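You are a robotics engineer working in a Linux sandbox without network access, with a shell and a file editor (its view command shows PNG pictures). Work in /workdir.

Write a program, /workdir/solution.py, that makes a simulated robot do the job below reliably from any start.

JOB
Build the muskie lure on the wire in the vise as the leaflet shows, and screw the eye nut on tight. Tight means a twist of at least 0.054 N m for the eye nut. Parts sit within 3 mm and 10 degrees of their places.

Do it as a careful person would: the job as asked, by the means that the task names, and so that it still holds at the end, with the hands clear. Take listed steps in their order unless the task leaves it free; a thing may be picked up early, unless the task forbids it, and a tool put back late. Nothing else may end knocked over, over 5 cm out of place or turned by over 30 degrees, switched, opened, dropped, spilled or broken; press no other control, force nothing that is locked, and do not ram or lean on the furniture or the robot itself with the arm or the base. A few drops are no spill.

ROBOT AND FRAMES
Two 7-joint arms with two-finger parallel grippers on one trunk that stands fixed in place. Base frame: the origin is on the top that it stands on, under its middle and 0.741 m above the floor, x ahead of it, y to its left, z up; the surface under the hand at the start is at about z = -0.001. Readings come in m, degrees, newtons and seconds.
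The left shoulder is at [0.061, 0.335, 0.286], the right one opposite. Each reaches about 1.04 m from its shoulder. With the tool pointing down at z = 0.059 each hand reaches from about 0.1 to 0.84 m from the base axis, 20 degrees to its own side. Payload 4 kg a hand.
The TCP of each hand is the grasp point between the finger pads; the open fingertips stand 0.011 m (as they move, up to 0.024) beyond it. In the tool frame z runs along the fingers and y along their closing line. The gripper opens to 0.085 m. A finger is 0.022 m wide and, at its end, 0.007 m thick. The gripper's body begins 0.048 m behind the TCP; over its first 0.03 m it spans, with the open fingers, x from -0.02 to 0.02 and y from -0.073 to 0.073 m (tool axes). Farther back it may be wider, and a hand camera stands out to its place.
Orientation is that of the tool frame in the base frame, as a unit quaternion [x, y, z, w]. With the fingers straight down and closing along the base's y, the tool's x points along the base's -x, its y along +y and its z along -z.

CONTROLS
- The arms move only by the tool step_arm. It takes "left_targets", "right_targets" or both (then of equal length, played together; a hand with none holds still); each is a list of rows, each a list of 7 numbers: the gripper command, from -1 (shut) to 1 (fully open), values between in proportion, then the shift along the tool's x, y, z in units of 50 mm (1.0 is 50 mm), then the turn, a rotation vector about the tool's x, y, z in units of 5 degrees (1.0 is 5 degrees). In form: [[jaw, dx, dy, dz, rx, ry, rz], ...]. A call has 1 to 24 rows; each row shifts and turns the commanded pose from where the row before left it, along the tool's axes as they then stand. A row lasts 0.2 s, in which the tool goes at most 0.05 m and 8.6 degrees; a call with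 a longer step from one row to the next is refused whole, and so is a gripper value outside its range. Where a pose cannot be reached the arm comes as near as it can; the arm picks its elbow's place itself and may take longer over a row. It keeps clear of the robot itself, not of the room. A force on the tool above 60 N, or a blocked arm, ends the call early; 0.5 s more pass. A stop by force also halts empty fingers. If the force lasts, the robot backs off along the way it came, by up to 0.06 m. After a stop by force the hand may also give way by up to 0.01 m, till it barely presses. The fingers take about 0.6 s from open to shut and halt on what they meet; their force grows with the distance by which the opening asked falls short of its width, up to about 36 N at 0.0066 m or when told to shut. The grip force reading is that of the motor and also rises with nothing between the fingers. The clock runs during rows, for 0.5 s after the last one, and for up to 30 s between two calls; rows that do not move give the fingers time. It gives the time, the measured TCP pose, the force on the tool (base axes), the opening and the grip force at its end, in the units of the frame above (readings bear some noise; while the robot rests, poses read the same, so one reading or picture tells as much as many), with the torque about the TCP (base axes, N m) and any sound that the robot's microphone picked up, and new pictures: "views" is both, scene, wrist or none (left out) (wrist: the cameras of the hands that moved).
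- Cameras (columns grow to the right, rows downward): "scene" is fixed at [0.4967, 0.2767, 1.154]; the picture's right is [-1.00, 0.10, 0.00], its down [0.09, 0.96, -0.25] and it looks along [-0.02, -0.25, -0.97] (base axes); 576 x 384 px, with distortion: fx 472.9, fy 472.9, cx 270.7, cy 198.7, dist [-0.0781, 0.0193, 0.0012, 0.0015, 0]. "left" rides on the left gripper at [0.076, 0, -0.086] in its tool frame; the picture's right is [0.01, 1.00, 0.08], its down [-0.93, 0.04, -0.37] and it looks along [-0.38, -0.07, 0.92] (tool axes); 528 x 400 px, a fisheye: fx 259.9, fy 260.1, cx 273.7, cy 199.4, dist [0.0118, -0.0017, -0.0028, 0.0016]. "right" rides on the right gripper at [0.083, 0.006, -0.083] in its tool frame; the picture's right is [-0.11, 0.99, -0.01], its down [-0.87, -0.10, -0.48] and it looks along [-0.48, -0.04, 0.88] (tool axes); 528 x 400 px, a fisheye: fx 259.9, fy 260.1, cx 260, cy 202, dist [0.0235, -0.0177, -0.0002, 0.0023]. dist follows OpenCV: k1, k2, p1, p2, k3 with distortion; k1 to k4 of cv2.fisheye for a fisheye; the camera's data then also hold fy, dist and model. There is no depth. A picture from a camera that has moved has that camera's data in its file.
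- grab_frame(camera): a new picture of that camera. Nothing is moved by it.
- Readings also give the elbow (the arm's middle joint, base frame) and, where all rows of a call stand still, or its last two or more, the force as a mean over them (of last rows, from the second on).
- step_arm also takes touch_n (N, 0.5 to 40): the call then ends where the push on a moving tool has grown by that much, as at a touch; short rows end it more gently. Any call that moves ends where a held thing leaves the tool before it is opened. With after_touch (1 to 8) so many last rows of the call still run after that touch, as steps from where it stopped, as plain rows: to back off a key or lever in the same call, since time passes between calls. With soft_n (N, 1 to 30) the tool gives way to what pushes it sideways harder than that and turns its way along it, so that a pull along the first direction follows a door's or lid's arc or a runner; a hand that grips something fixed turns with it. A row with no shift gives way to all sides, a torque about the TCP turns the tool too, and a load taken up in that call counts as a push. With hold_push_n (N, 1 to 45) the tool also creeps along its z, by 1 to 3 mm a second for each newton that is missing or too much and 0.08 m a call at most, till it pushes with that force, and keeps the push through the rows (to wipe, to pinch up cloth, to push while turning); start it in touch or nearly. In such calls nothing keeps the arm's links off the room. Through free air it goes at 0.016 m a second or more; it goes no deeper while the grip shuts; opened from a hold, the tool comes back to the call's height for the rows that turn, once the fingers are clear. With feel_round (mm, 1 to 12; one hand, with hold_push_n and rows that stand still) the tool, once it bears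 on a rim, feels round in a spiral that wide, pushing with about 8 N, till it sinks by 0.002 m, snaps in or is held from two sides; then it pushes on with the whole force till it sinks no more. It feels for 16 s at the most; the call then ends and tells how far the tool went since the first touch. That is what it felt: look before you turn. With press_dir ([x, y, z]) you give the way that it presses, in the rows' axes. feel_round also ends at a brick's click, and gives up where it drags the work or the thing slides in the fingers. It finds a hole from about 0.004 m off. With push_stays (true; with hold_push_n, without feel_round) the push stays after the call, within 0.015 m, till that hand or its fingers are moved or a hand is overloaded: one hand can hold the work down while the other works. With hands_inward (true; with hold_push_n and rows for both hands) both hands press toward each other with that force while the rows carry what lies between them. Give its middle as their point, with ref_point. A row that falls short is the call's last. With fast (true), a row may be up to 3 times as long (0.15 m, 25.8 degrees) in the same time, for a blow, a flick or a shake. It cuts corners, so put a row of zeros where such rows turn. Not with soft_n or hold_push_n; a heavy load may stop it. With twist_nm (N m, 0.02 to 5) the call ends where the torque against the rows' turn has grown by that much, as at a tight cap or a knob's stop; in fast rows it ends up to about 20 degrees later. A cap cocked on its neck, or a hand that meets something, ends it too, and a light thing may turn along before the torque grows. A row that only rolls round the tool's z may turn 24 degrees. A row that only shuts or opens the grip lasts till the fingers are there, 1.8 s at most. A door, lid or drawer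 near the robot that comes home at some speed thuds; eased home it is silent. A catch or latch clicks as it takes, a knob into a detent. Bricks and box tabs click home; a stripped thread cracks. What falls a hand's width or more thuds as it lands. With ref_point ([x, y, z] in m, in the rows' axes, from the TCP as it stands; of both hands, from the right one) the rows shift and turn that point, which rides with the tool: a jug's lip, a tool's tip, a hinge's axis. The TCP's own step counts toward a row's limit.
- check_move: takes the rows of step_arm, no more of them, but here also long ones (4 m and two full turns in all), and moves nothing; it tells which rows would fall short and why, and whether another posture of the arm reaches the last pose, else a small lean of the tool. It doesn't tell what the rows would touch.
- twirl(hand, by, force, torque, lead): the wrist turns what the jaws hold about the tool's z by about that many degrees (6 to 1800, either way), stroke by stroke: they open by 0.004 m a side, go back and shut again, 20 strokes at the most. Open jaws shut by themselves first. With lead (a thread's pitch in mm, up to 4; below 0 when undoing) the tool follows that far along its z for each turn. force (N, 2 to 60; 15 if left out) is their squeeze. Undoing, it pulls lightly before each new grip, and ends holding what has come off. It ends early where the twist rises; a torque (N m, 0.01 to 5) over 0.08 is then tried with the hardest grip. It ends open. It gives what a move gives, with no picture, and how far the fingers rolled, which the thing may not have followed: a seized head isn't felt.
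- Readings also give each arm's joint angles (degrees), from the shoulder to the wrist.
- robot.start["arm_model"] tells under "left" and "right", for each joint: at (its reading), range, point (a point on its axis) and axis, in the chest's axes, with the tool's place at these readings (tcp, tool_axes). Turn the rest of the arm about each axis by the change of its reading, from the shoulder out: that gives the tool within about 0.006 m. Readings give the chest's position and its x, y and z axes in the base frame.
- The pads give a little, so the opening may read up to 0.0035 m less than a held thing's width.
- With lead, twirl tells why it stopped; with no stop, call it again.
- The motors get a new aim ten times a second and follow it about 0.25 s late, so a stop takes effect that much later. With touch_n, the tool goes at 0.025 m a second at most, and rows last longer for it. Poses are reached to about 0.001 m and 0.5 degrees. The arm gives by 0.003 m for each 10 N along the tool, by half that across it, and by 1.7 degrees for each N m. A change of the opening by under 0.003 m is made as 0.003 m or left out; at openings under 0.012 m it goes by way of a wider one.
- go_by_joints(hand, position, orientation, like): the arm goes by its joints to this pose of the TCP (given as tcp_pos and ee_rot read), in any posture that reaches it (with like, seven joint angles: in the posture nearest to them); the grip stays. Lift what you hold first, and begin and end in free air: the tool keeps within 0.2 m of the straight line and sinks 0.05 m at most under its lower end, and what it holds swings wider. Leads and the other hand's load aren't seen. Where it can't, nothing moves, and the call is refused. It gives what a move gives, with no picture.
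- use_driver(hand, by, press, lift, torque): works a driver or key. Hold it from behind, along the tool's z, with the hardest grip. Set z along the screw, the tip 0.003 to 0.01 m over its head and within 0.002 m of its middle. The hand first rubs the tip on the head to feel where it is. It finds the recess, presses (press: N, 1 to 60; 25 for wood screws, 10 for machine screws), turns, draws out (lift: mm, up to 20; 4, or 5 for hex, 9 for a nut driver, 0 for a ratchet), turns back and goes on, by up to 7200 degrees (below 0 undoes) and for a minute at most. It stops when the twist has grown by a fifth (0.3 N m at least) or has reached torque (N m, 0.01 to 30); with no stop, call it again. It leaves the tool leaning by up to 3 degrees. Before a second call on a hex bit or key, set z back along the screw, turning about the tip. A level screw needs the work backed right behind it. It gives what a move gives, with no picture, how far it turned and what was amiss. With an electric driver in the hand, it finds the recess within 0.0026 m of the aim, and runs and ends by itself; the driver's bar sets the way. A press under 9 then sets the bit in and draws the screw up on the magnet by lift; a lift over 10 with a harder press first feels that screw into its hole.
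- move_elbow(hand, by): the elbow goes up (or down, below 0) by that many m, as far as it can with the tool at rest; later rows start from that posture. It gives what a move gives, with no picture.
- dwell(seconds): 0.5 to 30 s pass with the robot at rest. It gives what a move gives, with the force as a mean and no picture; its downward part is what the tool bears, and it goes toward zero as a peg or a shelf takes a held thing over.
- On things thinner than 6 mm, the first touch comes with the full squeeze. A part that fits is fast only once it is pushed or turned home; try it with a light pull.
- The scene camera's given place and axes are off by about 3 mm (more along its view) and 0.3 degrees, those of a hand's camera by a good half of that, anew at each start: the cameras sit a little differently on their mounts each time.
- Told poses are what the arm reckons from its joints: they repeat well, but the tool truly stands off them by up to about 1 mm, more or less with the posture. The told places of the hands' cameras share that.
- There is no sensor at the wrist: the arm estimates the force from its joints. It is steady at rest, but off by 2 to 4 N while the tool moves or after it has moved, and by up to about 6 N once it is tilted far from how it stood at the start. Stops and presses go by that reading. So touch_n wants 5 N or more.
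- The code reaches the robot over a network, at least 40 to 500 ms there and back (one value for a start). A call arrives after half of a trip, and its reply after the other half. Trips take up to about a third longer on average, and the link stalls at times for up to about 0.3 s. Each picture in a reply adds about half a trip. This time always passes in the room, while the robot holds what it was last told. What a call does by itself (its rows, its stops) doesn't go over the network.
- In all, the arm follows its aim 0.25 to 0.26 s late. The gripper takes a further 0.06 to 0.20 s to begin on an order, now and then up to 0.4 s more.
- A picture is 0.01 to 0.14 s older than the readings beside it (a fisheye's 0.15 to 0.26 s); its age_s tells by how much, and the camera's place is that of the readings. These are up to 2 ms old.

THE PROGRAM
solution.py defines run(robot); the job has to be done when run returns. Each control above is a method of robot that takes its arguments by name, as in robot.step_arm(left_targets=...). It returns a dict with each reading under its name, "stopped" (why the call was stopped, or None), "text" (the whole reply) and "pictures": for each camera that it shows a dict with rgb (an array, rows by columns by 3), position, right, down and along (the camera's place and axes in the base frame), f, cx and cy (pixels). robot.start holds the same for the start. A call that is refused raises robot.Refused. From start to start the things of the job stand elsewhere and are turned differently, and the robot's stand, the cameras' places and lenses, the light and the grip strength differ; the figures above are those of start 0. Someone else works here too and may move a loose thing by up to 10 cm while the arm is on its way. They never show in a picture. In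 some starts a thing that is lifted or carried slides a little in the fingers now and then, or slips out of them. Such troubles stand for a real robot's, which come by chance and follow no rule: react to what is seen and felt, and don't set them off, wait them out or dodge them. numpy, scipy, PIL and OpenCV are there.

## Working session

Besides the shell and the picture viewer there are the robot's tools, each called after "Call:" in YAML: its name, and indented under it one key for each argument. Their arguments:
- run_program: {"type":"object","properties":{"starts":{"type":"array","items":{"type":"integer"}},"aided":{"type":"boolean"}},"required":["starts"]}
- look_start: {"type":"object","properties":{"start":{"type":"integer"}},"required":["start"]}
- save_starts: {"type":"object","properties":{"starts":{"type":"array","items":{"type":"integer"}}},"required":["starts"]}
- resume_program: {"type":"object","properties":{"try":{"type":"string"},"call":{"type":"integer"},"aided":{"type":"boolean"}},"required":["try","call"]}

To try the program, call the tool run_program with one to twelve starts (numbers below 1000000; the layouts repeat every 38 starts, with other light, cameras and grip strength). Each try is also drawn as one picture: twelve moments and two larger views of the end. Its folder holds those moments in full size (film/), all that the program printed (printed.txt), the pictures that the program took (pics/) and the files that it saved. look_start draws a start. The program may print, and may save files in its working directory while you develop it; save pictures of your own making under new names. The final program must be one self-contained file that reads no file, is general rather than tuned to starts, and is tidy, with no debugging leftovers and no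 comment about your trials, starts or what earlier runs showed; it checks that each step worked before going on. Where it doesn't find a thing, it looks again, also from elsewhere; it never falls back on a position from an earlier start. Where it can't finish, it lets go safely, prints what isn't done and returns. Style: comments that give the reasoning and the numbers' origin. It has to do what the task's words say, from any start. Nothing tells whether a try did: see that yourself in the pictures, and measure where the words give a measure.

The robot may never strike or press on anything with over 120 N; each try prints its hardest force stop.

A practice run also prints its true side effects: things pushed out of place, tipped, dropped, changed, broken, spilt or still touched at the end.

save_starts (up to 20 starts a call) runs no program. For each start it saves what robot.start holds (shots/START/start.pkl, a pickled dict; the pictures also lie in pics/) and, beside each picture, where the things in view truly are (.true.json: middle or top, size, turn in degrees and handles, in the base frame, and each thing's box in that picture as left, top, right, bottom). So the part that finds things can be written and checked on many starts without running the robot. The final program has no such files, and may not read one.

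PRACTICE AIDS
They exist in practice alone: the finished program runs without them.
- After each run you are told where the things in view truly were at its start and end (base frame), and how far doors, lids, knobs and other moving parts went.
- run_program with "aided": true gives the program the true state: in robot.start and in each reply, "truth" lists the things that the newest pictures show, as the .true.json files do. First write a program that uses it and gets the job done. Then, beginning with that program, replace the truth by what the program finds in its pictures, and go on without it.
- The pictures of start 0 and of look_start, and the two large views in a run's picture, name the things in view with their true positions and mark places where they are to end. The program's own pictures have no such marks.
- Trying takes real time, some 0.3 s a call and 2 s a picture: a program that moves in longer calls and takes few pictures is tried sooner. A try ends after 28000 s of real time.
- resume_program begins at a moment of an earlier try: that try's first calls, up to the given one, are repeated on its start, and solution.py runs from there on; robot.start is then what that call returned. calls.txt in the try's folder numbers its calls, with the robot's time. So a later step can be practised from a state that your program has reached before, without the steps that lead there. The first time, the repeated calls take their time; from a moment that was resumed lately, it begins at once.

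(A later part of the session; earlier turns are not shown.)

```bash
cd /workdir && cat src/7_plan.py
```

```text
# ---------------------------------------------------------------- planning
STAND_OFF = 0.04   # from here a part shows whole over the fingertips
SWAY = 0.02        # to either side; seen from both, the wire's distance is good to half a millimetre
AWKWARD = 10       # cost of a plan from which a second grip is worth the trouble
TILTS = (0, 12, -12, 25, -25, 35, -35, 44, -44, 53, 60, 70)   # beyond them the hand meets the table


class Bite(NamedTuple):
    """How far a part goes in from the pads' lower side and from their tips, and how much wider
    than it the jaws come down, in millimetres."""
    inside: float
    deep: float
    play: float
    cost: float


FULL_BITE = Bite(11, 11, 7, 0)   # the pads are 22 mm wide
# For tight corners. A negative `inside` counts from the other side; 2.5 mm still hold 10 N.
SMALL_BITES = [Bite(11, 11, 4, 1), Bite(11, 3, 4, 2), Bite(3.5, 11, 4, 2), Bite(-3.5, 11, 4, 2),
               Bite(2.5, 2.5, 4, 4), Bite(-2.5, 2.5, 4, 4)]


class Grip(NamedTuple):
    """A way to take a part."""
    arm: Arm
    heading: float   # as for `pointing`, but counted from the heading that is square to the part
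    tilt: float
    pinch: int
    bite: Bite
    cost: float = np.inf
    joints: np.ndarray = None   # over the part


class Way(NamedTuple):
    """A way onto the wire: the joint angles over it, the part's yaw and where it is let go."""
    cost: float
    joints: np.ndarray
    yaw: float
    height: float


def cheapest(plans):
    return min(plans, key=lambda plan: plan.cost, default=None)


def grasp_of(part, grip):
    """The tool's pose on a part. The part goes as deep between the pads as the bite asks and
    as their lowest corner leaves room for."""
    square = part.pose[:3, 1] if part.kind.is_flat else np.cross(part.pose[:3, 2] + (0.01, 0, 0), UP)
    tool = frame(part.pinch(grip.pinch)) @ pointing(bearing(square) + 90 + grip.heading, grip.tilt)
    steep = np.sqrt(abs(tool[2, 0:3:2]) + 1e-6)   # the steeper edge can keep the wider margin
    room = (tool[2, 3] - part.bottom) / MM
    inside, deep = MM * np.clip(room / steep.sum() / steep, 1.5, np.abs(grip.bite[:2]))
    side = np.sign(grip.bite.inside) * (1 if grip.tilt >= 0 else -1)
    across = apply(inv(tool), part.points)[:, 1]
    return tool @ shift(side * (11 * MM - inside), (across.min() + across.max()) / 2, deep - fingertip(part.width))


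def span_of(part, tool, bite=FULL_BITE):
    """The opening with which the jaws pass a part."""
    return min(np.ptp(part.points @ tool[:3, 1]) + bite.play * MM, OPEN)


def skew_of(part, tool):
    """Degrees between the closing line and the lines along which a part can be squeezed."""
    return np.degrees(np.arccos(min(norm(tool[:3, 1] @ part.pose[:3, :3] * np.floor(part.kind.across)), 1)))


def squeezed(part, tool, pinch):
    """A part in the tool frame once the pads have centred it and turned it to suit them."""
    part = part.moved_by(inv(tool))
    taken = part.pose[:3, :3] @ unit(part.pose[1, :3] * part.kind.across)
    swing = Rotation.from_quat([*np.cross(taken, (0, 1, 0)), 1 + taken[1]]).as_matrix()
    return part.moved_by(frame(part.pinch(pinch) * (1, 0, 1), swing) @ frame(-part.pinch(pinch)))


def upright_tilt(held):
    """The tool's tilt at which a held part stands upright."""
    return np.degrees(np.arctan2(held.pose[0, 2], -held.pose[2, 2]))


def is_held_by_ends(held):
    return abs(held.pose[1, 2]) > 0.5


def holding_at(held, place, yaw):
    """The tool's pose that has a held part upright with its lower mouth at a place."""
    return frame(place) @ turn("z", yaw) @ inv(held.pose)


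class Planner(Scene):
    """Chooses the arm, the grip and the way for each part, by trying them all on the boxes."""

    def __init__(self, robot):
        super().__init__(robot)
        self.misses = []   # grasps that did not work, and are tried again only for want of others

    def way_in(self, grasp):
        """Poses from over the loose things to a grasp."""
        near = grasp @ shift(z=-STAND_OFF)
        return [shift(z=max(self.bench.table + OVER_PARTS + 0.05 - near[2, 3], 0.02)) @ near, near, grasp]

    def rated(self, part, grip, obstacles):
        """The grip with its cost and joint angles. The pads may touch what the part lies on."""
        grasp = grasp_of(part, grip)
        hand = np.vstack([hand_boxes(span_of(part, grasp, grip.bite)), finger_boxes(part.width)[:2]])
        lifted = [shift(z=0.12) @ grasp] if part.bottom < self.bench.table + SEAT_HEIGHT * MM else []
        cost, joints = grip.arm.reach(self.way_in(shift(z=1.5 * MM) @ grasp) + lifted, hand, obstacles)
        cost += grip.bite.cost + 2 * (grip.pinch > 0) + skew_of(part, grasp) / 6
        cost += 4 * sum(are_close(grasp, miss, 0.015, 20) for miss in self.misses)
        return grip._replace(cost=cost, joints=joints)

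    def grips(self, part, but, pinch=0, bite=FULL_BITE, step=15, tilts=TILTS):
        """All grips of one style with which a part can be taken and lifted."""
        for arm in self.arms.values():
            obstacles = arm.obstacles(but=but)
            for heading, tilt in itertools.product(range(0, 360, step), tilts):
                grip = self.rated(part, Grip(arm, heading, tilt, pinch, bite), obstacles)
                if grip.joints is not None:
                    yield grip

    def any_grip(self, part):
        """The safest grip for merely moving a part, or None. One that stands on its head needs
        a tilted grip, or the hand could not swing far enough to lay it down."""
        best = None
        for pinch, bite in itertools.product(range(len(part.kind.pinches)), [FULL_BITE, *SMALL_BITES]):
            if best is None or best.cost > bite.cost + 2 * (pinch > 0) + 3:
                grips = [grip._replace(cost=grip.cost + abs(grip.tilt - 50 * (lean_of(part.pose) > 135)) / 25)
                         for grip in self.grips(part, part, pinch, bite, tilts=TILTS if bite.inside > 0 else TILTS[:3])]
                best = cheapest(grips + [best] * bool(best))
        return best

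    def ways(self, arm, held, but=None):
        """All ways to put a held part onto the wire. It is led down as far as the hand can go."""
        obstacles, hand = arm.obstacles(but=but), hand_boxes(span_of(held, np.eye(4)))
        tip, seat = self.bench.tip, self.place_of(len(self.stack)).pose
        falls = np.minimum((0.002, 0.018, 0.035, 0.05, 0.09, 0.13), max(tip[2] - 0.008 - seat[2, 3], 0))
        for yaw in bearing(seat[:3, 0]) + np.arange(0, 360, 180 if held.kind in PROPELLERS else 15):
            for fall in np.unique(falls):
                poses = [holding_at(held, (*tip[:2], z), yaw) for z in np.linspace(tip[2] + 0.025, seat[2, 3] + fall, 3)]
                sways = [poses[0] @ shift(y=y) for y in (0, -SWAY, SWAY)] * (held.kind is NUT)
                cost, joints = arm.reach([*sways, *poses, poses[-1] @ shift(z=-STAND_OFF)], hand, obstacles)
                if joints is not None:
                    yield Way(cost + (fall / 0.04) ** 2, joints, yaw, seat[2, 3] + fall)
                    if cost < 3:
                        break

    def best_grip(self, part, known_ways):
        """The grip that does best on the table, on the way and at the wire, or None. The ways
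        at the wire depend only on how the part is turned in the hand, so they are kept."""
        plans = []
        for grip in self.grips(part, part):
            grasp = grasp_of(part, grip)
            held = squeezed(part, grasp, grip.pinch)
            tilt = upright_tilt(held)
            if skew_of(part, grasp) < 20 and abs(tilt) < 95 and not is_held_by_ends(held):
                key = grip.arm, round(tilt / 3), grip.heading % 180 * part.kind.is_flat
                if key not in known_ways:
                    known_ways[key] = list(self.ways(grip.arm, held, but=part))
                cost = grip.cost + abs(tilt - part.kind.best_tilt) / 25
                plans += [grip._replace(cost=cost + way.cost + 2 * way_cost(grip.joints, way.joints))
                          for way in known_ways[key]]
        return min(plans, key=lambda grip: grip.cost + way_cost(grip.arm.joints, grip.joints) / 2, default=None)

    def blade_grip(self, propeller, goal):
        """A grip whose jaws pass a blade of a propeller on the wire and stand in line with `goal`,
        and the stand-in for that blade on which it is reckoned; or None, None. Only the pads' upper
        corner takes it, two thirds of the way out, which keeps them off the parts above."""
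        bite = Bite(-5, 4, (span_of(propeller, goal.pose) - span_of(goal, goal.pose)) / MM + FULL_BITE.play, 0)
        blades = [goal.moved_by(frame(end * goal.kind.length / 3 * goal.model[:3, 0])) for end in (1, -1)]
        return min(((grip, blade) for blade in blades for grip in self.grips(blade, propeller, bite=bite, step=180)),
                   key=lambda plan: plan[0].cost + plan[0].arm.parked, default=(None, None))

    def is_shut_in_later(self, part):
        """Whether the lure, as it will stand at this part's turn, overhangs it or leaves no easy grip."""
        lure = [self.place_of(number) for number in range(LURE.index(part.kind))]
        if not lure or norm(part.middle[:2] - self.bench.tip[:2]) > 0.1:
            return False
        column = np.array([shift(z=z) @ part.hull for z in np.arange(0, 0.25, 0.01)])
        if gap(column, np.array([other.hull for other in lure])) < 3 * MM:
            return True
        stack, self.stack = self.stack, lure
        easy = any(grip.cost < AWKWARD / 2 for grip in self.grips(part, part))
        self.stack = stack
        return not easy

    def free_spots(self):
        """Places with a hand's room round them, the handiest for both arms first. The table ends
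        0.23 m before the vise and 0.75 m beside it, and tins stand in its back corner."""
        obstacles, chosen = self.obstacles()[1:], []
        spots = apply(self.bench.middle, lattice(np.arange(-0.15, 0.3, 0.02), np.arange(-0.5, 0.5, 0.02), [0]))
        for spot in sorted(spots.reshape(-1, 3), key=lambda spot: norm(spot[:2] - (0.42, 0))):
            if (len(chosen) < 5 and all(norm(spot - other) > 0.12 for other in chosen)
                    and gap(frame(spot) @ box(20, 20, (0, 200))[None], obstacles) > 0.045):
                chosen.append(spot)
        return chosen

    def plan_setting_down(self, arm):
        """The held part where it is best laid for its next grip, and the joint angles over that."""
        held, known_ways, plans = arm.held, {}, []
        obstacles, hand = arm.obstacles(), hand_boxes(arm.opening + 0.008)
        is_next = held.kind is LURE[len(self.stack)]
        # Only a swing about the closing line can bring the part to a lean at which it rests.
        leans = held.kind.rests[:1 if held.kind in PROPELLERS else 2]
        tilts = {(upright_tilt(held) + sign * lean + 180) % 360 - 180 for lean in leans for sign in (-1, 1)}
        swings = [turn("y", tilt) for tilt in tilts if min(TILTS) - 5 < tilt < max(TILTS) + 5]
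        if is_held_by_ends(held):   # then the hand leans sideways, and the part tips the rest of the way
            swings = turn("x", [55, -55])
        for spot in self.free_spots():
            for swing in swings:
                onward = None
                for heading in range(0, 360, 30):
                    there = held.moved_by(pointing(heading, 0) @ swing)
                    there = there.moved_by(frame(spot - (*there.middle[:2], there.bottom)))
                    tool = there.pose @ inv(held.pose)
                    # Pads that reach lower than the part let it fall the last few millimetres.
                    tool = shift(z=np.clip(spot[2] - heights_of(tool @ hand)[0].min(), 0, 0.015) + 2 * MM) @ tool
                    cost, joints = arm.reach([shift(z=0.13) @ tool, *self.way_in(tool)], hand, obstacles)
                    if joints is not None:
                        if onward is None or held.kind.is_flat or lean_of(there.pose) > 5:
                            grip = is_next and self.best_grip(there, known_ways)
                            onward = grip.cost if grip else 50 * is_next + lean_of(there.pose) / 20
                        plans.append((2 * onward + cost + way_cost(arm.joints, joints), there, tool, joints))
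            if any(plan[0] < 2 * AWKWARD for plan in plans):
                break
        if not plans:
            raise Trouble(f"there is no place to lay the {held.kind.name} down")
        return min(plans, key=lambda plan: plan[0])[1:]
```

```bash
cd /workdir && head -c 29000 src/8_job.py
```

```text
# ---------------------------------------------------------------- doing the job
DOUBT = 0.004    # heights from the cameras and the arm's own error add up to this at the worst
ASKEW = 5        # degrees, half of what a propeller is allowed
EYE_SPAN = 0.035   # the jaws pass the nut's 22 mm eye however it is turned
TWIST = 0.1      # N m; well over the 0.054 asked, and enough for twirl to use its hardest grip
PITCH = 0.5      # mm a turn, of the M3 thread on the wire
ATTEMPTS = 8
# Where to try for the tip, in mm away from the camera and across: pictures leave most doubt in
# depth, and the steps are as far as a countersink reaches.
PROBES = [(0, 0), (0, 0), (2.2, 0), (-2.2, 0), (0, 2.2), (0, -2.2), (4.4, 0), (-4.4, 0)]


class Job(Planner):
    def __init__(self, robot):
        super().__init__(robot)
        self.vacant = []   # parts that a close look did not find where they were thought to lie

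    # ---- taking and laying down

    def relocate(self, views, part):
        """Take a part's pose anew from close views. The newest has to show it: it may have been moved."""
        spread = (2, 2, 1.5, *[5 * part.is_propped] * 2, 6, 1)
        seen = fitted(views, part, spread, (6, 4, 3, 2))
        fits = [(likeness(views[-1:], seen)[0] + 0.03, seen)]
        if len(views) == 1:
            fits.append(match(views, self.bench, part.kind, part.middle))
        score, seen = likeliest(fits)
        if score < FITS:
            self.vacant = [part]
            raise Trouble(f"the {part.kind.name} is not where it was seen")
        part.pose = seen.pose

    def approach(self, part, grip):
        """Look at a part from above and from near by; tells whether the grip still suits it."""
        arm, views = grip.arm, []
        self.misses.append(grasp_of(part, grip))   # till the part is lifted
        arm.grip(span_of(part, grasp_of(part, grip), grip.bite))
        self.go(arm, grip.joints)
        for stage in range(2):
            planned = grasp_of(part, grip)
            arm.move(self.way_in(planned)[stage])
            views.append(arm.look())
            self.relocate(views, part)
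            if norm(part.middle - self.bench.vise[:3, 3]) < 0.09:
                self.sight_wire([view.without(part) for view in views])
            if (not are_close(planned, grasp_of(part, grip), 0.012, 15)
                    or self.rated(part, grip, arm.obstacles(but=part)).joints is None):
                arm.move(self.way_in(planned)[0])
                return False
        return True

    def pick(self, part, grip):
        """Small parts give the pads only a few millimetres, so the pads feel for the surface,
        which also tells the part's true height, and a last look centres them."""
        arm, grasp = grip.arm, grasp_of(part, grip)
        arm.move(shift(z=DOUBT) @ grasp @ shift(z=-0.018), step=0.012)
        if arm.feel_to(shift(z=DOUBT) @ grasp):
            raise Trouble(f"the hand met something on its way down to the {part.kind.name}")
        room = arm.pad_corners[:, 2].min() - part.bottom
        landed = arm.ease_to(shift(z=-DOUBT - (room + 2 * MM) * (room < 0.013)) @ arm.pose)
        if landed and room < 0.013 and not self.bench.is_by_step(np.vstack([arm.pad_corners, part.points])):
            part.pose = shift(z=np.clip(arm.pad_corners[:, 2].min() - part.bottom, -DOUBT, DOUBT)) @ part.pose
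        part.pose = fitted([arm.look()], part, (1.2, 1.2, 0.3, 0, 0, 3, 0), (4, 3, 2)).pose
        # The tips advance as the jaws shut, which must not drive them into the surface.
        advance = (fingertip(arm.opening) - fingertip(part.width)) * arm.pose[2, 2] * landed
        grasp = grasp_of(part, grip)
        grasp[2, 3] = arm.pose[2, 3] + advance
        if not are_close(grasp, arm.pose, 0.8 * MM, 3):
            arm.move(shift(z=2 * MM) @ arm.pose, shift(z=2 * MM) @ grasp, grasp)
        arm.grip(0)
        arm.held = squeezed(part, arm.pose, grip.pinch)
        self.loose.remove(part)
        self.check_jaws(arm)
        arm.move(shift(z=0.01) @ arm.pose, step=0.004)
        arm.rise()
        self.check_jaws(arm)
        self.misses.pop()

    def set_down(self, arm):
        part, down, joints = self.plan_setting_down(arm)
        arm.travel(joints)
        arm.move(shift(z=DOUBT + 2 * MM) @ down, step=0.02)
        self.check_jaws(arm)
        arm.ease_to(shift(z=-2 * DOUBT) @ down)
        arm.let_go()
        self.loose.append(part)
        arm.move(*self.way_in(shift(z=MM) @ arm.pose)[::-1], step=0.015)

    def move_aside(self, part):
        """Lay a part where there is room. If it is hemmed in by others, those go first."""
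        for _ in range(ATTEMPTS):
            near = sorted((other for other in self.loose if norm(other.middle - part.middle) < 0.1),
                          key=lambda other: norm(other.middle - part.middle))
            moved_part, grip = next(((other, grip) for other in near if (grip := self.any_grip(other))), (None, None))
            if grip is None:
                break
            if self.approach(moved_part, grip):
                self.pick(moved_part, grip)
                self.set_down(grip.arm)
                if moved_part is part:
                    return
        raise Trouble(f"no arm can take the {part.kind.name}")

    def make_room(self):
        """Parts that the growing lure would shut in are moved while they can be."""
        for part in list(self.loose):
            if part in self.loose and self.is_shut_in_later(part):
                self.move_aside(part)

    def check_jaws(self, arm):
        if arm.opening < 2 * MM:
            raise Trouble(f"the jaws are shut without the {arm.held.kind.name}")

    # ---- threading

    def take_aim(self, arm, views):
        """See how the part sits in the jaws by now, and give the tip's place in the same views."""
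        self.check_jaws(arm)
        share, held = fit_in_hand(views, arm.held)
        if share < FITS or abs(arm.opening - held.width) > 3.5 * MM:
            raise Trouble(f"the {held.kind.name} does not sit squarely in the jaws")
        arm.held = held
        return self.sight_wire([view.without(held.moved_by(view.tool)) for view in views])

    def hover(self, arm):
        """Bring the held part over the wire; gives its way and the tip. If it has slid in the jaws
        meanwhile, the way is chosen anew."""
        for _ in range(3):
            planned = arm.held.pose
            way = min(self.ways(arm, arm.held), default=None,
                      key=lambda way: way.cost + 2 * way_cost(arm.joints, way.joints))
            if way is None:
                break
            arm.travel(way.joints)
            over, views = arm.pose, []
            for aside in (-SWAY, SWAY, 0) if arm.held.kind is NUT else (0,):
                arm.move(over @ shift(y=aside))
                views.append(arm.look())
            tip = self.take_aim(arm, views)
            if are_close(planned, arm.held.pose, 4 * MM, 5):
                return way, tip
        raise Trouble(f"the {arm.held.kind.name} can't be brought onto the wire as it is held")

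    def find_tip(self, arm, way, tip):
        """Lower the held part till the tip is inside it. If it lands on its rim, look again and
        try beside that. The nut lands either way, so a picture has to tell how far it has sunk."""
        for aside in MM * np.array(PROBES):
            aim = tip + apply(turn("z", bearing(arm.pose[:3, 1]) + 90), (*aside, 0))
            touch = holding_at(arm.held, aim, way.yaw)
            arm.move(shift(z=0.007) @ touch, step=0.01)
            arm.move(shift(z=0.003) @ touch)
            landed = arm.ease_to(shift(z=-0.007) @ touch)
            self.check_jaws(arm)
            if not landed and arm.held.kind is not NUT:
                return
            tip = self.take_aim(arm, [arm.look()])
            sunk = tip[2] - (arm.pose @ arm.held.pose)[2, 3]
            if landed and arm.held.kind is NUT and abs(sunk / MM - NUT_MOUTH) < NUT_MOUTH / 2:
                return
            arm.move(shift(z=0.012) @ arm.pose)
        raise Trouble(f"the {arm.held.kind.name} does not go onto the wire")

    def thread(self, arm):
        kind = arm.held.kind
        way, tip = self.hover(arm)
        self.find_tip(arm, way, tip)
        fall = (arm.pose @ arm.held.pose)[2, 3] - way.height
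        if kind is not NUT and fall > 2 * MM:
            arm.feel_to(shift(z=-fall) @ arm.pose, step=0.008, newtons=12)
        arm.let_go()
        arm.move(arm.pose @ shift(z=-STAND_OFF), step=0.015)
        seated = self.note_if_seated([arm.look()], FITS)
        arm.rise()
        if not seated:
            raise Trouble(f"the {kind.name} does not show in its place on the wire")

    def put_on(self, number):
        """Thread one part. If no grip leads well onto the wire, it is first laid down where it
        can be taken better, and each time that happens a worse grip will do."""
        for attempt in range(ATTEMPTS):
            if len(self.stack) > number:
                return
            part = next((part for part in self.loose[::-1] if part.kind is LURE[number]), None)
            if part is None:
                raise Trouble(f"the {LURE[number].name} is not to be seen")
            grip = None if part.is_propped else self.best_grip(part, {})
            if grip is None or grip.cost > AWKWARD * 1.5 ** attempt:
                self.move_aside(part)
            elif self.approach(part, grip):
                self.pick(part, grip)
                self.thread(grip.arm)
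        raise Trouble(f"no grip on the {LURE[number].name} leads onto the wire")

    def askew(self, number):
        return (turn_between(self.bench.vise, self.stack[number].pose)[2] + 90) % 180 - 90

    def straighten(self, number):
        """A propeller spins freely, and a fall or a touch may turn it. Jaws that close to a blade's
        breadth turn it into line with themselves, by up to 30 degrees at a time. What one squeeze
        leaves over is made up for in the next."""
        aim = self.askew(number)
        for _ in range(ATTEMPTS):
            propeller, askew = self.stack[number], self.askew(number)
            if abs(askew) < ASKEW:
                return
            aim = np.clip(aim - askew, askew - 30, askew + 30)
            grip, blade = self.blade_grip(propeller, propeller.spun(aim - askew))
            if grip is None:
                return
            arm, expected = grip.arm, self.bench.tip
            arm.grip(span_of(blade, blade.pose, grip.bite))
            self.go(arm, grip.joints)
            arm.move(self.way_in(grasp_of(blade, grip))[1])
            over, near, grasp = self.way_in(frame(self.sight_wire([arm.look()]) - expected) @ grasp_of(blade, grip))
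            if not arm.feel_to(grasp):
                arm.grip(span_of(blade, blade.pose, grip.bite._replace(play=1)))
                arm.let_go()
            arm.move(near, step=0.015)
            self.stack[number] = fit_on_wire([arm.look()], propeller, self.stack)[1]
            arm.move(over)
            arm.rise()

    # ---- the nut

    def over_nut(self, arm):
        """Cost, joint angles and grasp for taking the eye by its flats from above, with the wrist
        wound as far back as it goes. The tips reach 6 mm past the eye's middle, short of the collar."""
        nut, plans = self.stack[-1], []
        for heading in (0, 180):
            grasp = frame(nut.pinch(), nut.pose[:3, :3]) @ pointing(heading, 0) @ shift(z=-0.018)
            cost, joints = arm.reach([shift(z=0.03) @ grasp, grasp], hand_boxes(EYE_SPAN), arm.obstacles(but=nut))
            plans.append((cost + (0 if joints is None else joints[6] * JOINT_SIGNS[arm.hand][6] / 40), joints, grasp))
        return min(plans, key=lambda plan: plan[0])

    def stroke(self, arm):
        """Turn the nut by about half a turn; gives the degrees and whether it met its stop. twirl
        feels that well, but opens too little to go back round the eye, so the hand goes back over it."""
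        nut, grasp = self.stack[-1], self.over_nut(arm)[2]
        arm.move(shift(z=0.004) @ grasp, step=0.01)
        arm.move(grasp)
        by = float(np.clip(130 - arm.joints[6] * JOINT_SIGNS[arm.hand][6], 60, 240))
        reply = self.call("twirl", hand=arm.hand, by=by, force=15, torque=TWIST, lead=PITCH)
        rolled, stopped = reply["fingers rolled"], reply["stopped"] or ""
        if "nothing" in stopped:   # the eye is only 4 mm thick, so the jaws' own reading has the last word
            arm.grip(0)
            if arm.opening < 2 * MM:
                self.stack.pop()
                raise Trouble("the eye nut has come off the wire")
        nut.pose = nut.spun(turn_between(arm.pose, grasp)[2]).pose
        nut.pose[2, 3] = max(nut.pose[2, 3] - PITCH * MM * rolled / 360, self.bench.tip[2] - 6 * MM)
        arm.grip(EYE_SPAN)
        arm.move(shift(z=0.03) @ arm.pose)
        return rolled, "torque asked for" in stopped

    def tighten(self):
        """Screw the nut on. A stop counts once a fresh grip meets it again at once."""
        self.put_on(LURE.index(NUT))
        arm = min(self.arms.values(), key=lambda arm: self.over_nut(arm)[0] + 5 * arm.parked)
        arm.grip(EYE_SPAN)
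        stopped = False
        for stroke in range(30):   # twice what the 6 turns of thread take
            _, joints, _ = self.over_nut(arm)
            if joints is None:
                raise Trouble("no arm reaches the eye nut from above")
            self.go(arm, joints)
            if stroke == 0:
                self.sight_wire([arm.look()])
            was_stopped, (rolled, stopped) = stopped, self.stroke(arm)
            if was_stopped and stopped and rolled < 45:
                return
        raise Trouble("the eye nut does not come tight")

    def inspect(self, number):
        """Look at a propeller of the finished lure, and turn it back if it has been brushed."""
        views = self.look_at_lure(number)
        self.sight_wire(views)
        score, propeller = fit_on_wire(views, self.stack[number], self.stack)
        if score < FITS:
            raise Trouble(f"the {propeller.kind.name} does not show in its place on the wire")
        self.stack[number] = propeller
        self.straighten(number)
        if abs(self.askew(number)) > 2 * ASKEW:
            raise Trouble(f"the {propeller.kind.name} does not stand along the vise")

    # ---- when something goes wrong

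    def free_hands(self):
        """Get each hand empty and clear of everything. A part that is on the wire stays there."""
        for arm in self.arms.values():
            if arm.held:
                arm.grip(0)
                from_tip = (arm.pose @ arm.held.pose)[:3, 3] - self.bench.tip
                if arm.opening < 2 * MM or (norm(from_tip[:2]) < 6 * MM and from_tip[2] < -5 * MM):
                    arm.grip(max(arm.opening, arm.held.width) + 0.008)
                    arm.held = None
            arm.rise()
            if arm.held:
                self.set_down(arm)

    def insist(self, step, *arguments):
        """Do a step. After any trouble, things may lie anywhere, so all are looked for anew."""
        for attempt in range(ATTEMPTS):
            try:
                if attempt:
                    self.free_hands()
                    vacant, self.vacant = self.vacant, []
                    if len(self.stack) < len(LURE):
                        self.find_parts(vacant)
                return step(*arguments)
            except (Trouble, self.robot.Refused) as trouble:
                print(f"At {self.readings['time']:.0f} s: {trouble}.")
        raise Trouble(f"{ATTEMPTS} attempts at one step have failed")

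    def build(self):
        self.survey()
        self.insist(self.make_room)
        for number, kind in enumerate(LURE):
            self.insist(self.put_on, number)
            if kind in PROPELLERS:
                self.insist(self.straighten, number)
        self.insist(self.tighten)
        self.insist(self.inspect)


def run(robot):
    job = Job(robot)
    try:
        job.build()
        print("The lure is built and its eye nut is tight.")
    except (Trouble, robot.Refused) as trouble:
        left = ", ".join(kind.name for kind in LURE[len(job.stack):]) or "none"
        print(f"Not done: {trouble}. Parts not on the wire: {left}.")
    try:
        if job.bench:
            job.free_hands()
            for arm in job.arms.values():
                arm.park()
    except (Trouble, robot.Refused) as trouble:
        print(f"The arms stay where they are: {trouble}.")
```

```bash
cd /workdir && cat src/3_vision.py src/4_bench.py
```

```text
# ---------------------------------------------------------------- pictures and outlines

def sample(image, pixels):
    """Interpolated values at pixel positions of any shape; zero outside the image."""
    flat = pixels.reshape(-1, pixels.shape[-2], 2).astype(np.float32)
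    return cv2.remap(image, flat, None, cv2.INTER_LINEAR).reshape(pixels.shape[:-1] + image.shape[2:])


class View:
    """A hand camera's picture, with the pose and the opening of that hand."""

    def __init__(self, picture, tool, opening, mount_error):
        self.rgb = cv2.GaussianBlur(picture["rgb"].astype(np.float32), (0, 0), 0.7)
        self.tool, self.opening = tool, opening
        self.told = frame(picture["position"], np.transpose([picture[k] for k in ("right", "down", "along")]))
        self.correct(mount_error)
        self.focal = np.array([picture["f"], picture["fy"]])
        self.centre = np.array([picture["cx"], picture["cy"]]) - 0.5   # told from the first pixel's corner
        self.distortion = np.append(picture["dist"][::-1], 1)

    def correct(self, mount_error):
        """Put the camera where it truly sits; `mount_error` is a small move in the tool frame."""
        camera = self.tool @ mount_error @ inv(self.tool) @ self.told
        self.eye, self.axes = camera[:3, 3], camera[:3, :3].T

    def local(self, points):
        return (points - self.eye) @ self.axes.T

    def project(self, points):
        """Pixels by OpenCV's fisheye model; what lies far off the axis ends outside the picture."""
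        local = self.local(points)
        off_axis = np.minimum(np.arctan2(norm(local[..., :2], axis=-1), local[..., 2]), 1.4)
        radius = off_axis * np.polyval(self.distortion, off_axis ** 2)
        return unit(local[..., :2]) * radius[..., None] * self.focal + self.centre

    def cover(self, clouds):
        """Mask of the pixels behind convex clouds of points."""
        mask = np.zeros(self.rgb.shape[:2], np.uint8)
        for cloud in clouds:
            cv2.fillConvexPoly(mask, cv2.convexHull(self.project(cloud).round().astype(np.int32)), 1)
        return mask

    @cached_property
    def clear(self):
        """1 where the room shows: inside the lens's circle and not behind the fingers."""
        rows, columns = np.indices(self.rgb.shape[:2])
        in_lens = np.hypot(columns - self.centre[0], rows - self.centre[1]) < self.focal[0]
        fingers = self.cover(corners(piece) for piece in self.tool @ finger_boxes(self.opening))
        shown = (in_lens & (fingers == 0)).astype(np.float32)
        return cv2.erode(shown, np.ones((5, 5)), borderType=cv2.BORDER_CONSTANT, borderValue=0)

    @cached_property
    def tints(self):
        """log(red / green), log(blue / green) and log(green). Differences of these between
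        neighbouring places depend neither on the exposure nor on the colour cast."""
        return np.log(self.rgb + 6) @ np.float32([(1, 0, 0), (-1, -1, 1), (0, 1, 0)])

    def without(self, part):
        """This view with a part masked out."""
        masked = copy.copy(self)
        behind = self.cover(apply(part.model, piece) for piece in part.kind.shape[0])
        masked.clear = self.clear * (1 - cv2.dilate(behind, np.ones((5, 5))))
        return masked

    def sees(self, points):
        return sample(self.clear, self.project(points)) > 0.99

    def outline(self, shape, pose):
        """Visible points along the silhouette of each group of a shape, about 1.5 px apart,
        with their pixels and outward normals in the picture."""
        found = [np.empty((0, 6))]
        for group in shape:
            pieces = [apply(pose, piece) for piece in group]
            if min(self.local(piece)[:, 2].min() for piece in pieces) < 0.02:
                continue
            rims = [piece[cv2.convexHull(self.flat(piece), returnPoints=False)[:, 0]] for piece in pieces]
            for rim in rims:
                sides = np.roll(rim, -1, axis=0) - rim
                ends = np.cumsum(norm(self.flat(rim + sides) - self.flat(rim), axis=1))
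                count = int(np.clip(ends[-1] / 1.5, 6, 150))
                at = np.interp((np.arange(count) + 0.5) / count * ends[-1],
                               np.append(0, ends), np.arange(len(rim) + 1))
                side = at.astype(int)
                points = rim[side] + (at - side)[:, None] * sides[side]
                shown = self.sees(points)
                for other in rims:
                    if other is not rim:
                        shown &= ~self.within(points, other)
                found.append(np.hstack([points, unit(sides[side])])[shown])
        points, ahead = np.hsplit(np.vstack(found), 2)
        pixels = self.project(points)
        tangents = unit(self.project(points + 0.1 * MM * ahead) - pixels)
        return points, pixels, tangents[:, ::-1] * (1, -1)

    def flat(self, points):
        """Pixels of a pinhole camera, in which convex things stay convex."""
        local = self.local(points)
        return (local[:, :2] / local[:, 2:] * self.focal).astype(np.float32)

    def within(self, points, rim):
        rim = self.flat(rim)
        sides, offsets = np.roll(rim, -1, axis=0) - rim, self.flat(points)[:, None] - rim
        return (sides[:, 0] * offsets[..., 1] > sides[:, 1] * offsets[..., 0]).all(axis=1)

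    def nearest_edges(self, pixels, normals, reach):
        """For each outline point: how many pixels outward the likeliest edge lies, and
        how distinct it is (0 to 1)."""
        steps = np.arange(-reach - 1.5, reach + 1.6, 0.5)
        line = pixels[:, None] + steps[:, None] * normals[:, None]
        beside = normals[:, None, ::-1] * (1, -1)
        colours = sum(sample(self.rgb, line + k * beside) for k in (-1, 0, 1)) / 3
        colours /= colours.mean(axis=1, keepdims=True) + DARK
        change = norm(colours[:, 4:] - colours[:, :-4], axis=-1)
        before, here, after = change[:, :-2], change[:, 1:-1], change[:, 2:]
        offsets = steps[3:-3] + 0.25 * (after - before) / np.maximum(2 * here - before - after, 1e-6)
        distinct = (here >= np.maximum(before, after)) * here ** 2 / (here ** 2 + FAINT ** 2)
        best = np.argmax(distinct * np.exp(-(steps[3:-3] / reach) ** 2), axis=1)
        return offsets[np.arange(len(best)), best], distinct[np.arange(len(best)), best]


DARK = 15       # grey levels added before ratios are taken, so that grain in the dark stays small
FAINT = 0.15    # relative change of colour over 2 px that wood grain and soft shadows stay under
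FITS = 0.35     # share of an outline that has to find edges; one that lies right has twice that


def fit_outlines(sights_at, spread, reaches=(4, 3, 2, 2)):
    """Find the values for which the outlines of `sights_at(values)`, a list of (view, shape,
    pose), lie on edges. `spread` tells how far each value may be from 0, `reaches` how many
    pixels each round searches. Also gives the share of the outlines that found an edge."""
    change, share, unknowns = np.zeros(len(spread)), 0.0, np.eye(len(spread))
    for reach in reaches:
        nudged = [sights_at((change + unknown / 100) * spread) for unknown in unknowns]
        rows = []
        for i, (view, shape, pose) in enumerate(sights_at(change * spread)):
            points, pixels, normals = view.outline(shape, pose)
            if len(points):
                own = apply(inv(pose), points)
                moves = view.project(np.array([apply(sights[i][2], own) for sights in nudged])) - pixels
                rows.append(np.column_stack([*(100 * (moves * normals).sum(axis=-1)),
                                             *view.nearest_edges(pixels, normals, reach)]))
        if not rows:
            return change * spread, 0.0
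        rows = np.vstack(rows)
        slopes, offsets, distinct = rows[:, :-2], rows[:, -2], rows[:, -1]
        step = np.zeros(len(spread))
        for tolerance in (reach, reach / 2, reach / 3, reach / 3):   # edges of other things drop out
            weights = distinct / (1 + ((offsets - slopes @ step) / tolerance) ** 2) ** 2
            weights /= 4   # neighbouring points share their errors, so four count as one
            step = np.linalg.solve(slopes.T * weights @ slopes + unknowns,
                                   slopes.T @ (weights * offsets) - change)
        change += step
        share = np.mean(distinct * np.exp(-(offsets - slopes @ step) ** 2 / 2))
    return change * spread, share


def moved(pose, by):
    """A pose shifted by by[:3] mm and turned on the spot by by[3:6] degrees, in base axes."""
    axes = Rotation.from_rotvec(by[3:6], degrees=True).as_matrix() @ pose[:3, :3]
    return frame(pose[:3, 3] + MM * np.asarray(by[:3]), axes)


def fit_pose(views, shape, pose, size, spread, reaches=(4, 3, 2, 2)):
    """Fit one thing; `spread` holds the six values of `moved` and per cent of size."""
    def sights_at(by):
        return [(view, shape, scaled(moved(pose, by), size * (1 + by[6] / 100))) for view in views]

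    by, share = fit_outlines(sights_at, spread, reaches)
    return moved(pose, by), size * (1 + by[6] / 100), share


def sweep(views, mix, marks, middle, half_span, cell, yaws):
    """Slide an outline over the table at each yaw and score how much a mix of the log colours
    rises into it. `marks` are rows of (x, y, z, inward x, inward y). Each picture is projected
    onto the marks' heights, so only what really lies at those heights agrees between views.
    Gives the grid of places, the best score at each and its yaw."""
    marks = np.array(marks, float)
    inner, pad = int(half_span / cell), int(norm(marks[:, :2], axis=1).max() / cell) + 1
    line = cell * np.arange(-inner - pad, inner + pad + 1)
    grid = np.stack(np.meshgrid(line, line, [0], indexing="ij"), axis=-1)[:, :, 0] + middle
    slopes = {}
    for height in set(marks[:, 2]):
        total, count = 0, 1
        for view in views:
            shade = cv2.GaussianBlur(np.log(view.rgb + DARK) @ np.float32(mix), (0, 0), cell / 0.005)
            plan = cv2.GaussianBlur(sample(shade, view.project(grid + height * UP)), (0, 0), 1)
            shown = cv2.erode(view.sees(grid + height * UP).astype(np.float32), np.ones((5, 5)))
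            slope = np.array(np.gradient(plan))
            total, count = total + shown * slope / (norm(slope, axis=0) + FAINT / 2), count + shown
        slopes[height] = total / count
    scores = np.zeros((len(yaws), 2 * inner + 1, 2 * inner + 1), np.float32)
    for score, yaw in zip(scores, yaws):
        axes = turn("z", yaw)[:2, :2]
        for mark in marks:
            i, j = pad + (axes @ mark[:2] / cell).round().astype(int)
            window = slopes[mark[2]][:, i:i + len(score), j:j + len(score)]
            inward = np.float32(axes @ mark[3:] / len(marks))
            score += inward[0] * window[0] + inward[1] * window[1]
    return grid[pad:-pad, pad:-pad], scores.max(axis=0), np.asarray(yaws)[scores.argmax(axis=0)]


def best_of(places, scores, yaws, allowed=True):
    at = np.unravel_index(np.argmax(scores * allowed), scores.shape)
    return frame(places[at]) @ turn("z", yaws[at]), scores[at]


def rectangle_marks(slab):
    """Marks for sweep along the rim of a box's top."""
    x, y, z = corners(slab).max(axis=0)
    return [mark for t in np.linspace(-0.85, 0.85, 8) for s in (-1, 1)
            for mark in ((s * x, t * y, z, -s, 0), (t * x, s * y, z, 0, -s))]


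# ---------------------------------------------------------------- finding the fixed things

# Edges of an open pad that stand out against the room, in tool millimetres: the far side, the
# tip and its near corner. They are the pad's 22 x 7 mm, less its rounding.
PAD_EDGES = np.array([[(-10.5, 42.6, -24), (-10.5, 42.6, 5)], [(-6, 42.6, 11), (7, 42.6, 11)],
                      [(10.5, 44, 8.5), (10.5, 47.5, 8.5)], [(10.5, 49.6, 8), (10.5, 49.6, 3)]])


def mount_shift(views):
    """How far a camera sits from its told place, from where it sees its own open fingers."""
    view = views[0]
    points, normals = [], []
    for side, edge in itertools.product((1, -1), PAD_EDGES):
        points.append(np.linspace(*(MM * edge * (1, side, 1)), 8))
        pixels = view.project(apply(view.tool, points[-1]))
        normals += [side * unit(pixels[-1] - pixels[0])[::-1] * (1, -1)] * 8
    points, normals = np.vstack(points), np.array(normals)
    still = np.median([each.rgb for each in views], axis=0)   # the room blurs away, the fingers stay
    axes = np.diag([1, 1, 2]) @ view.axes @ view.tool[:3, :3]   # the error is larger along the view
    best = np.zeros(3)
    for step, count, width in ((0.7, 10, 1.5), (0.25, 6, 1), (0.07, 5, 1)):
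        tries = best + MM * step * (np.indices([2 * count + 1] * 3).reshape(3, -1).T - count) @ axes
        pixels = view.project(apply(view.tool, points - tries[:, None]))
        contrast = sample(still, pixels + width * normals) - sample(still, pixels - width * normals)
        best = tries[np.sqrt(norm(contrast, axis=-1)).mean(axis=1).argmax()]
    return frame(best)


class Bench:
    """Where the vise, the peg boards, the leaflet and the wall stand, from views from above."""

    def __init__(self, views):
        self.is_sure = min(self.find_vise(views), self.find_boards(views), self.find_leaflet(views)) > FITS
        self.find_wall(views)

    def find_vise(self, views):
        """Its grey-blue foot has much less red than the wood, as have the arms' own feet."""
        marks = [(sx * x, sy * y, z, sx * nx, sy * ny) for sx in (-1, 1) for sy in (-1, 1)
                 for x, y, z, nx, ny in [(0.007, 0.03, 0.006, 0, -1), (0.018, 0.03, 0.006, 0, -1),
                                         (0.029, 0.03, 0.006, 0, -1), (0.035, 0.022, 0.006, -1, 0),
                                         (0.047, 0.012, 0.006, 0, -1), (0.057, 0.005, 0.006, -1, 0)]]
        places, scores, yaws = sweep(views, (-2, 0, 1), marks, (0.5, 0, -0.005), 0.55, 0.004, range(0, 180, 6))
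        feet = np.array([(0, 0, 0), *SHOULDER.values()])
        off_robot = norm((places[:, :, None] - feet)[..., :2], axis=-1).min(axis=-1) > 0.1
        rough, _ = best_of(places, scores, yaws, off_robot)
        self.vise, _, share = fit_pose(views, VISE_SHAPE, rough, 1.0, (4, 4, 5, 0, 0, 4, 5))
        return share

    def find_boards(self, views):
        """One lies at each end of the vise, paler than its own shadow or yellower than the table."""
        fits = {1: [], -1: []}
        for mix, size in itertools.product([(1, 1, 0), (0, 2.5, -1.5)], (0.96, 1.04)):
            places, scores, yaws = sweep(views, mix, rectangle_marks(scaled(BOARD_BOX, size)),
                                         self.vise[:3, 3], 0.36, 0.005, range(0, 180, 4))
            for end in fits:
                rough, _ = best_of(places, scores, yaws, end * apply(inv(self.vise), places)[..., 0] > 0.1)
                fits[end] += [fit_pose(views, BOARD_SHAPE, rough @ turn("z", yaw), size, (5, 5, 0, 0, 0, 4, 4), (6, 4, 2))
                              for yaw in (0, 90)]
        self.boards, sizes, shares = zip(*(max(each, key=lambda fit: fit[2]) for each in fits.values()))
        self.size = np.mean(sizes)
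        return min(shares)

    def find_leaflet(self, views):
        """A white card, so bluer than all round it, that leans back from the vise."""
        found = []
        for size in (0.92, 0.96, 1.0, 1.04, 1.08):
            width, depth, height = size * corners(LEAFLET_BOX).max(axis=0)
            marks = [(t * width, k * depth, k * height, 0, 1 - 2 * k)
                     for t in np.linspace(-0.9, 0.9, 9) for k in (0, 1)]
            marks += 2 * [(s * width, k * depth, k * height, -s, 0) for s in (-1, 1) for k in (0.15, 0.5, 0.85)]
            places, scores, yaws = sweep(views, (-1, 0, 1.6), marks, self.vise[:3, 3], 0.6, 0.008, range(0, 360, 3))
            away = places - self.vise[:3, 3]
            behind = away[..., 1] * np.cos(np.radians(yaws)) > away[..., 0] * np.sin(np.radians(yaws))
            found.append((*best_of(places, scores, yaws, behind), size))
        pose, _, size = max(found, key=lambda one: one[1])
        pose, size, share = fit_pose(views, LEAFLET_SHAPE, pose, size, (8, 8, 0, 0, 0, 2, 2), (5, 3, 2))
        self.leaflet = scaled(pose, size)
        return share

    def find_wall(self, views):
        """The table meets the darker wall behind the leaflet. The vise is bolted on square to it."""
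        back = self.vise[:3, 1] * np.sign(self.vise[:3, 1] @ self.leaflet[:3, 1])
        marks = [(0, y, 0, -1, 0) for y in np.linspace(-0.7, 0.7, 60)]
        self.wall, _ = best_of(*sweep(views, (0, 1, 0), marks, self.vise[:3, 3] + 0.57 * back, 0.03, 0.008,
                                      bearing(back) + np.arange(-2, 3)))

    def refine(self, views_by_hand):
        """Fit the vise, the boards and a small turn of each camera to all views together. The turn
        is about the fingertips, where mount_shift has already put things right. Gives the turns."""
        shapes, rough = [VISE_SHAPE, BOARD_SHAPE, BOARD_SHAPE], [self.vise, *self.boards]

        def unpack(values):
            poses = [moved(pose, (x, y, values[0], 0, 0, yaw))
                     for pose, (x, y, yaw) in zip(rough, values[2:11].reshape(3, 3))]
            turns = [moved(np.eye(4), (0, 0, 0, *by)) for by in values[11:].reshape(2, 3)]
            return poses, self.size * (1 + values[1] / 100), dict(zip(views_by_hand, turns))

        def sights_at(values):
            poses, size, turns = unpack(values)
            return [(view, shape, view.tool @ turns[hand].T @ inv(view.tool) @ scaled(pose, size))
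                    for hand, views in views_by_hand.items() for view in views
                    for shape, pose in zip(shapes, poses)]

        values, _ = fit_outlines(sights_at, [4, 3] + [3, 3, 2] * 3 + [0.2] * 6, (4, 3, 2, 2, 2))
        (self.vise, *self.boards), self.size, turns = unpack(values)
        return turns

    @property
    def table(self):
        return self.vise[2, 3]

    @property
    def middle(self):
        """The middle of the work, with x across the table towards the wall."""
        return frame(self.vise[:3, 3], self.wall[:3, :3])

    @property
    def tip(self):
        return apply(scaled(self.vise, self.size), WIRE_HEIGHT * MM * UP)

    def ground(self, places, overhang=2 * MM):
        """The points on the table, a board or the vise's foot that lie under `places`."""
        heights = np.full(np.shape(places)[:-1], self.table)
        for pose, slab in [(self.vise, VISE_TABS), (self.vise, VISE_FOOT), *((b, BOARD_BOX) for b in self.boards)]:
            slab = scaled(pose, self.size) @ slab
            over = abs(apply(inv(grown(slab, overhang)), places)[..., :2]).max(axis=-1) < 1
            heights[over] = corners(slab)[:, 2].max()
        return places * np.array([1, 1, 0]) + heights[..., None] * UP

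    def is_by_step(self, points):
        return self.ground(points, 3 * MM)[:, 2].max() > self.ground(points, -3 * MM)[:, 2].min()

    def shows(self, view, points):
        """Whether points are in a picture, and behind neither the leaflet nor the robot's posts."""
        screens = np.vstack([[self.leaflet @ LEAFLET_BOX], TRUNK_BOXES[:5], COLUMN_BOXES])
        return view.sees(points) & ~hidden(points, view.eye, grown(screens, 2 * MM))

    def boxes(self):
        """All fixed obstacles, each grown by what its place may be off."""
        vise, boards = scaled(self.vise, self.size), [scaled(board, self.size) for board in self.boards]
        return np.array([shift(z=self.table) @ box(2000, 2000, (-500, 0)),
                         *(vise @ VISE_BOXES), grown(vise @ WIRE_BOX, MM),
                         *(board @ BOARD_BOX for board in boards),
                         *(grown(board @ peg, MM) for board in boards for peg in PEG_BOXES),
                         *grown([self.leaflet @ LEAFLET_BOX, self.leaflet @ LEAFLET_STAND], 10 * MM),
                         self.wall @ box((-30, 500), 2000, 2000)])
```

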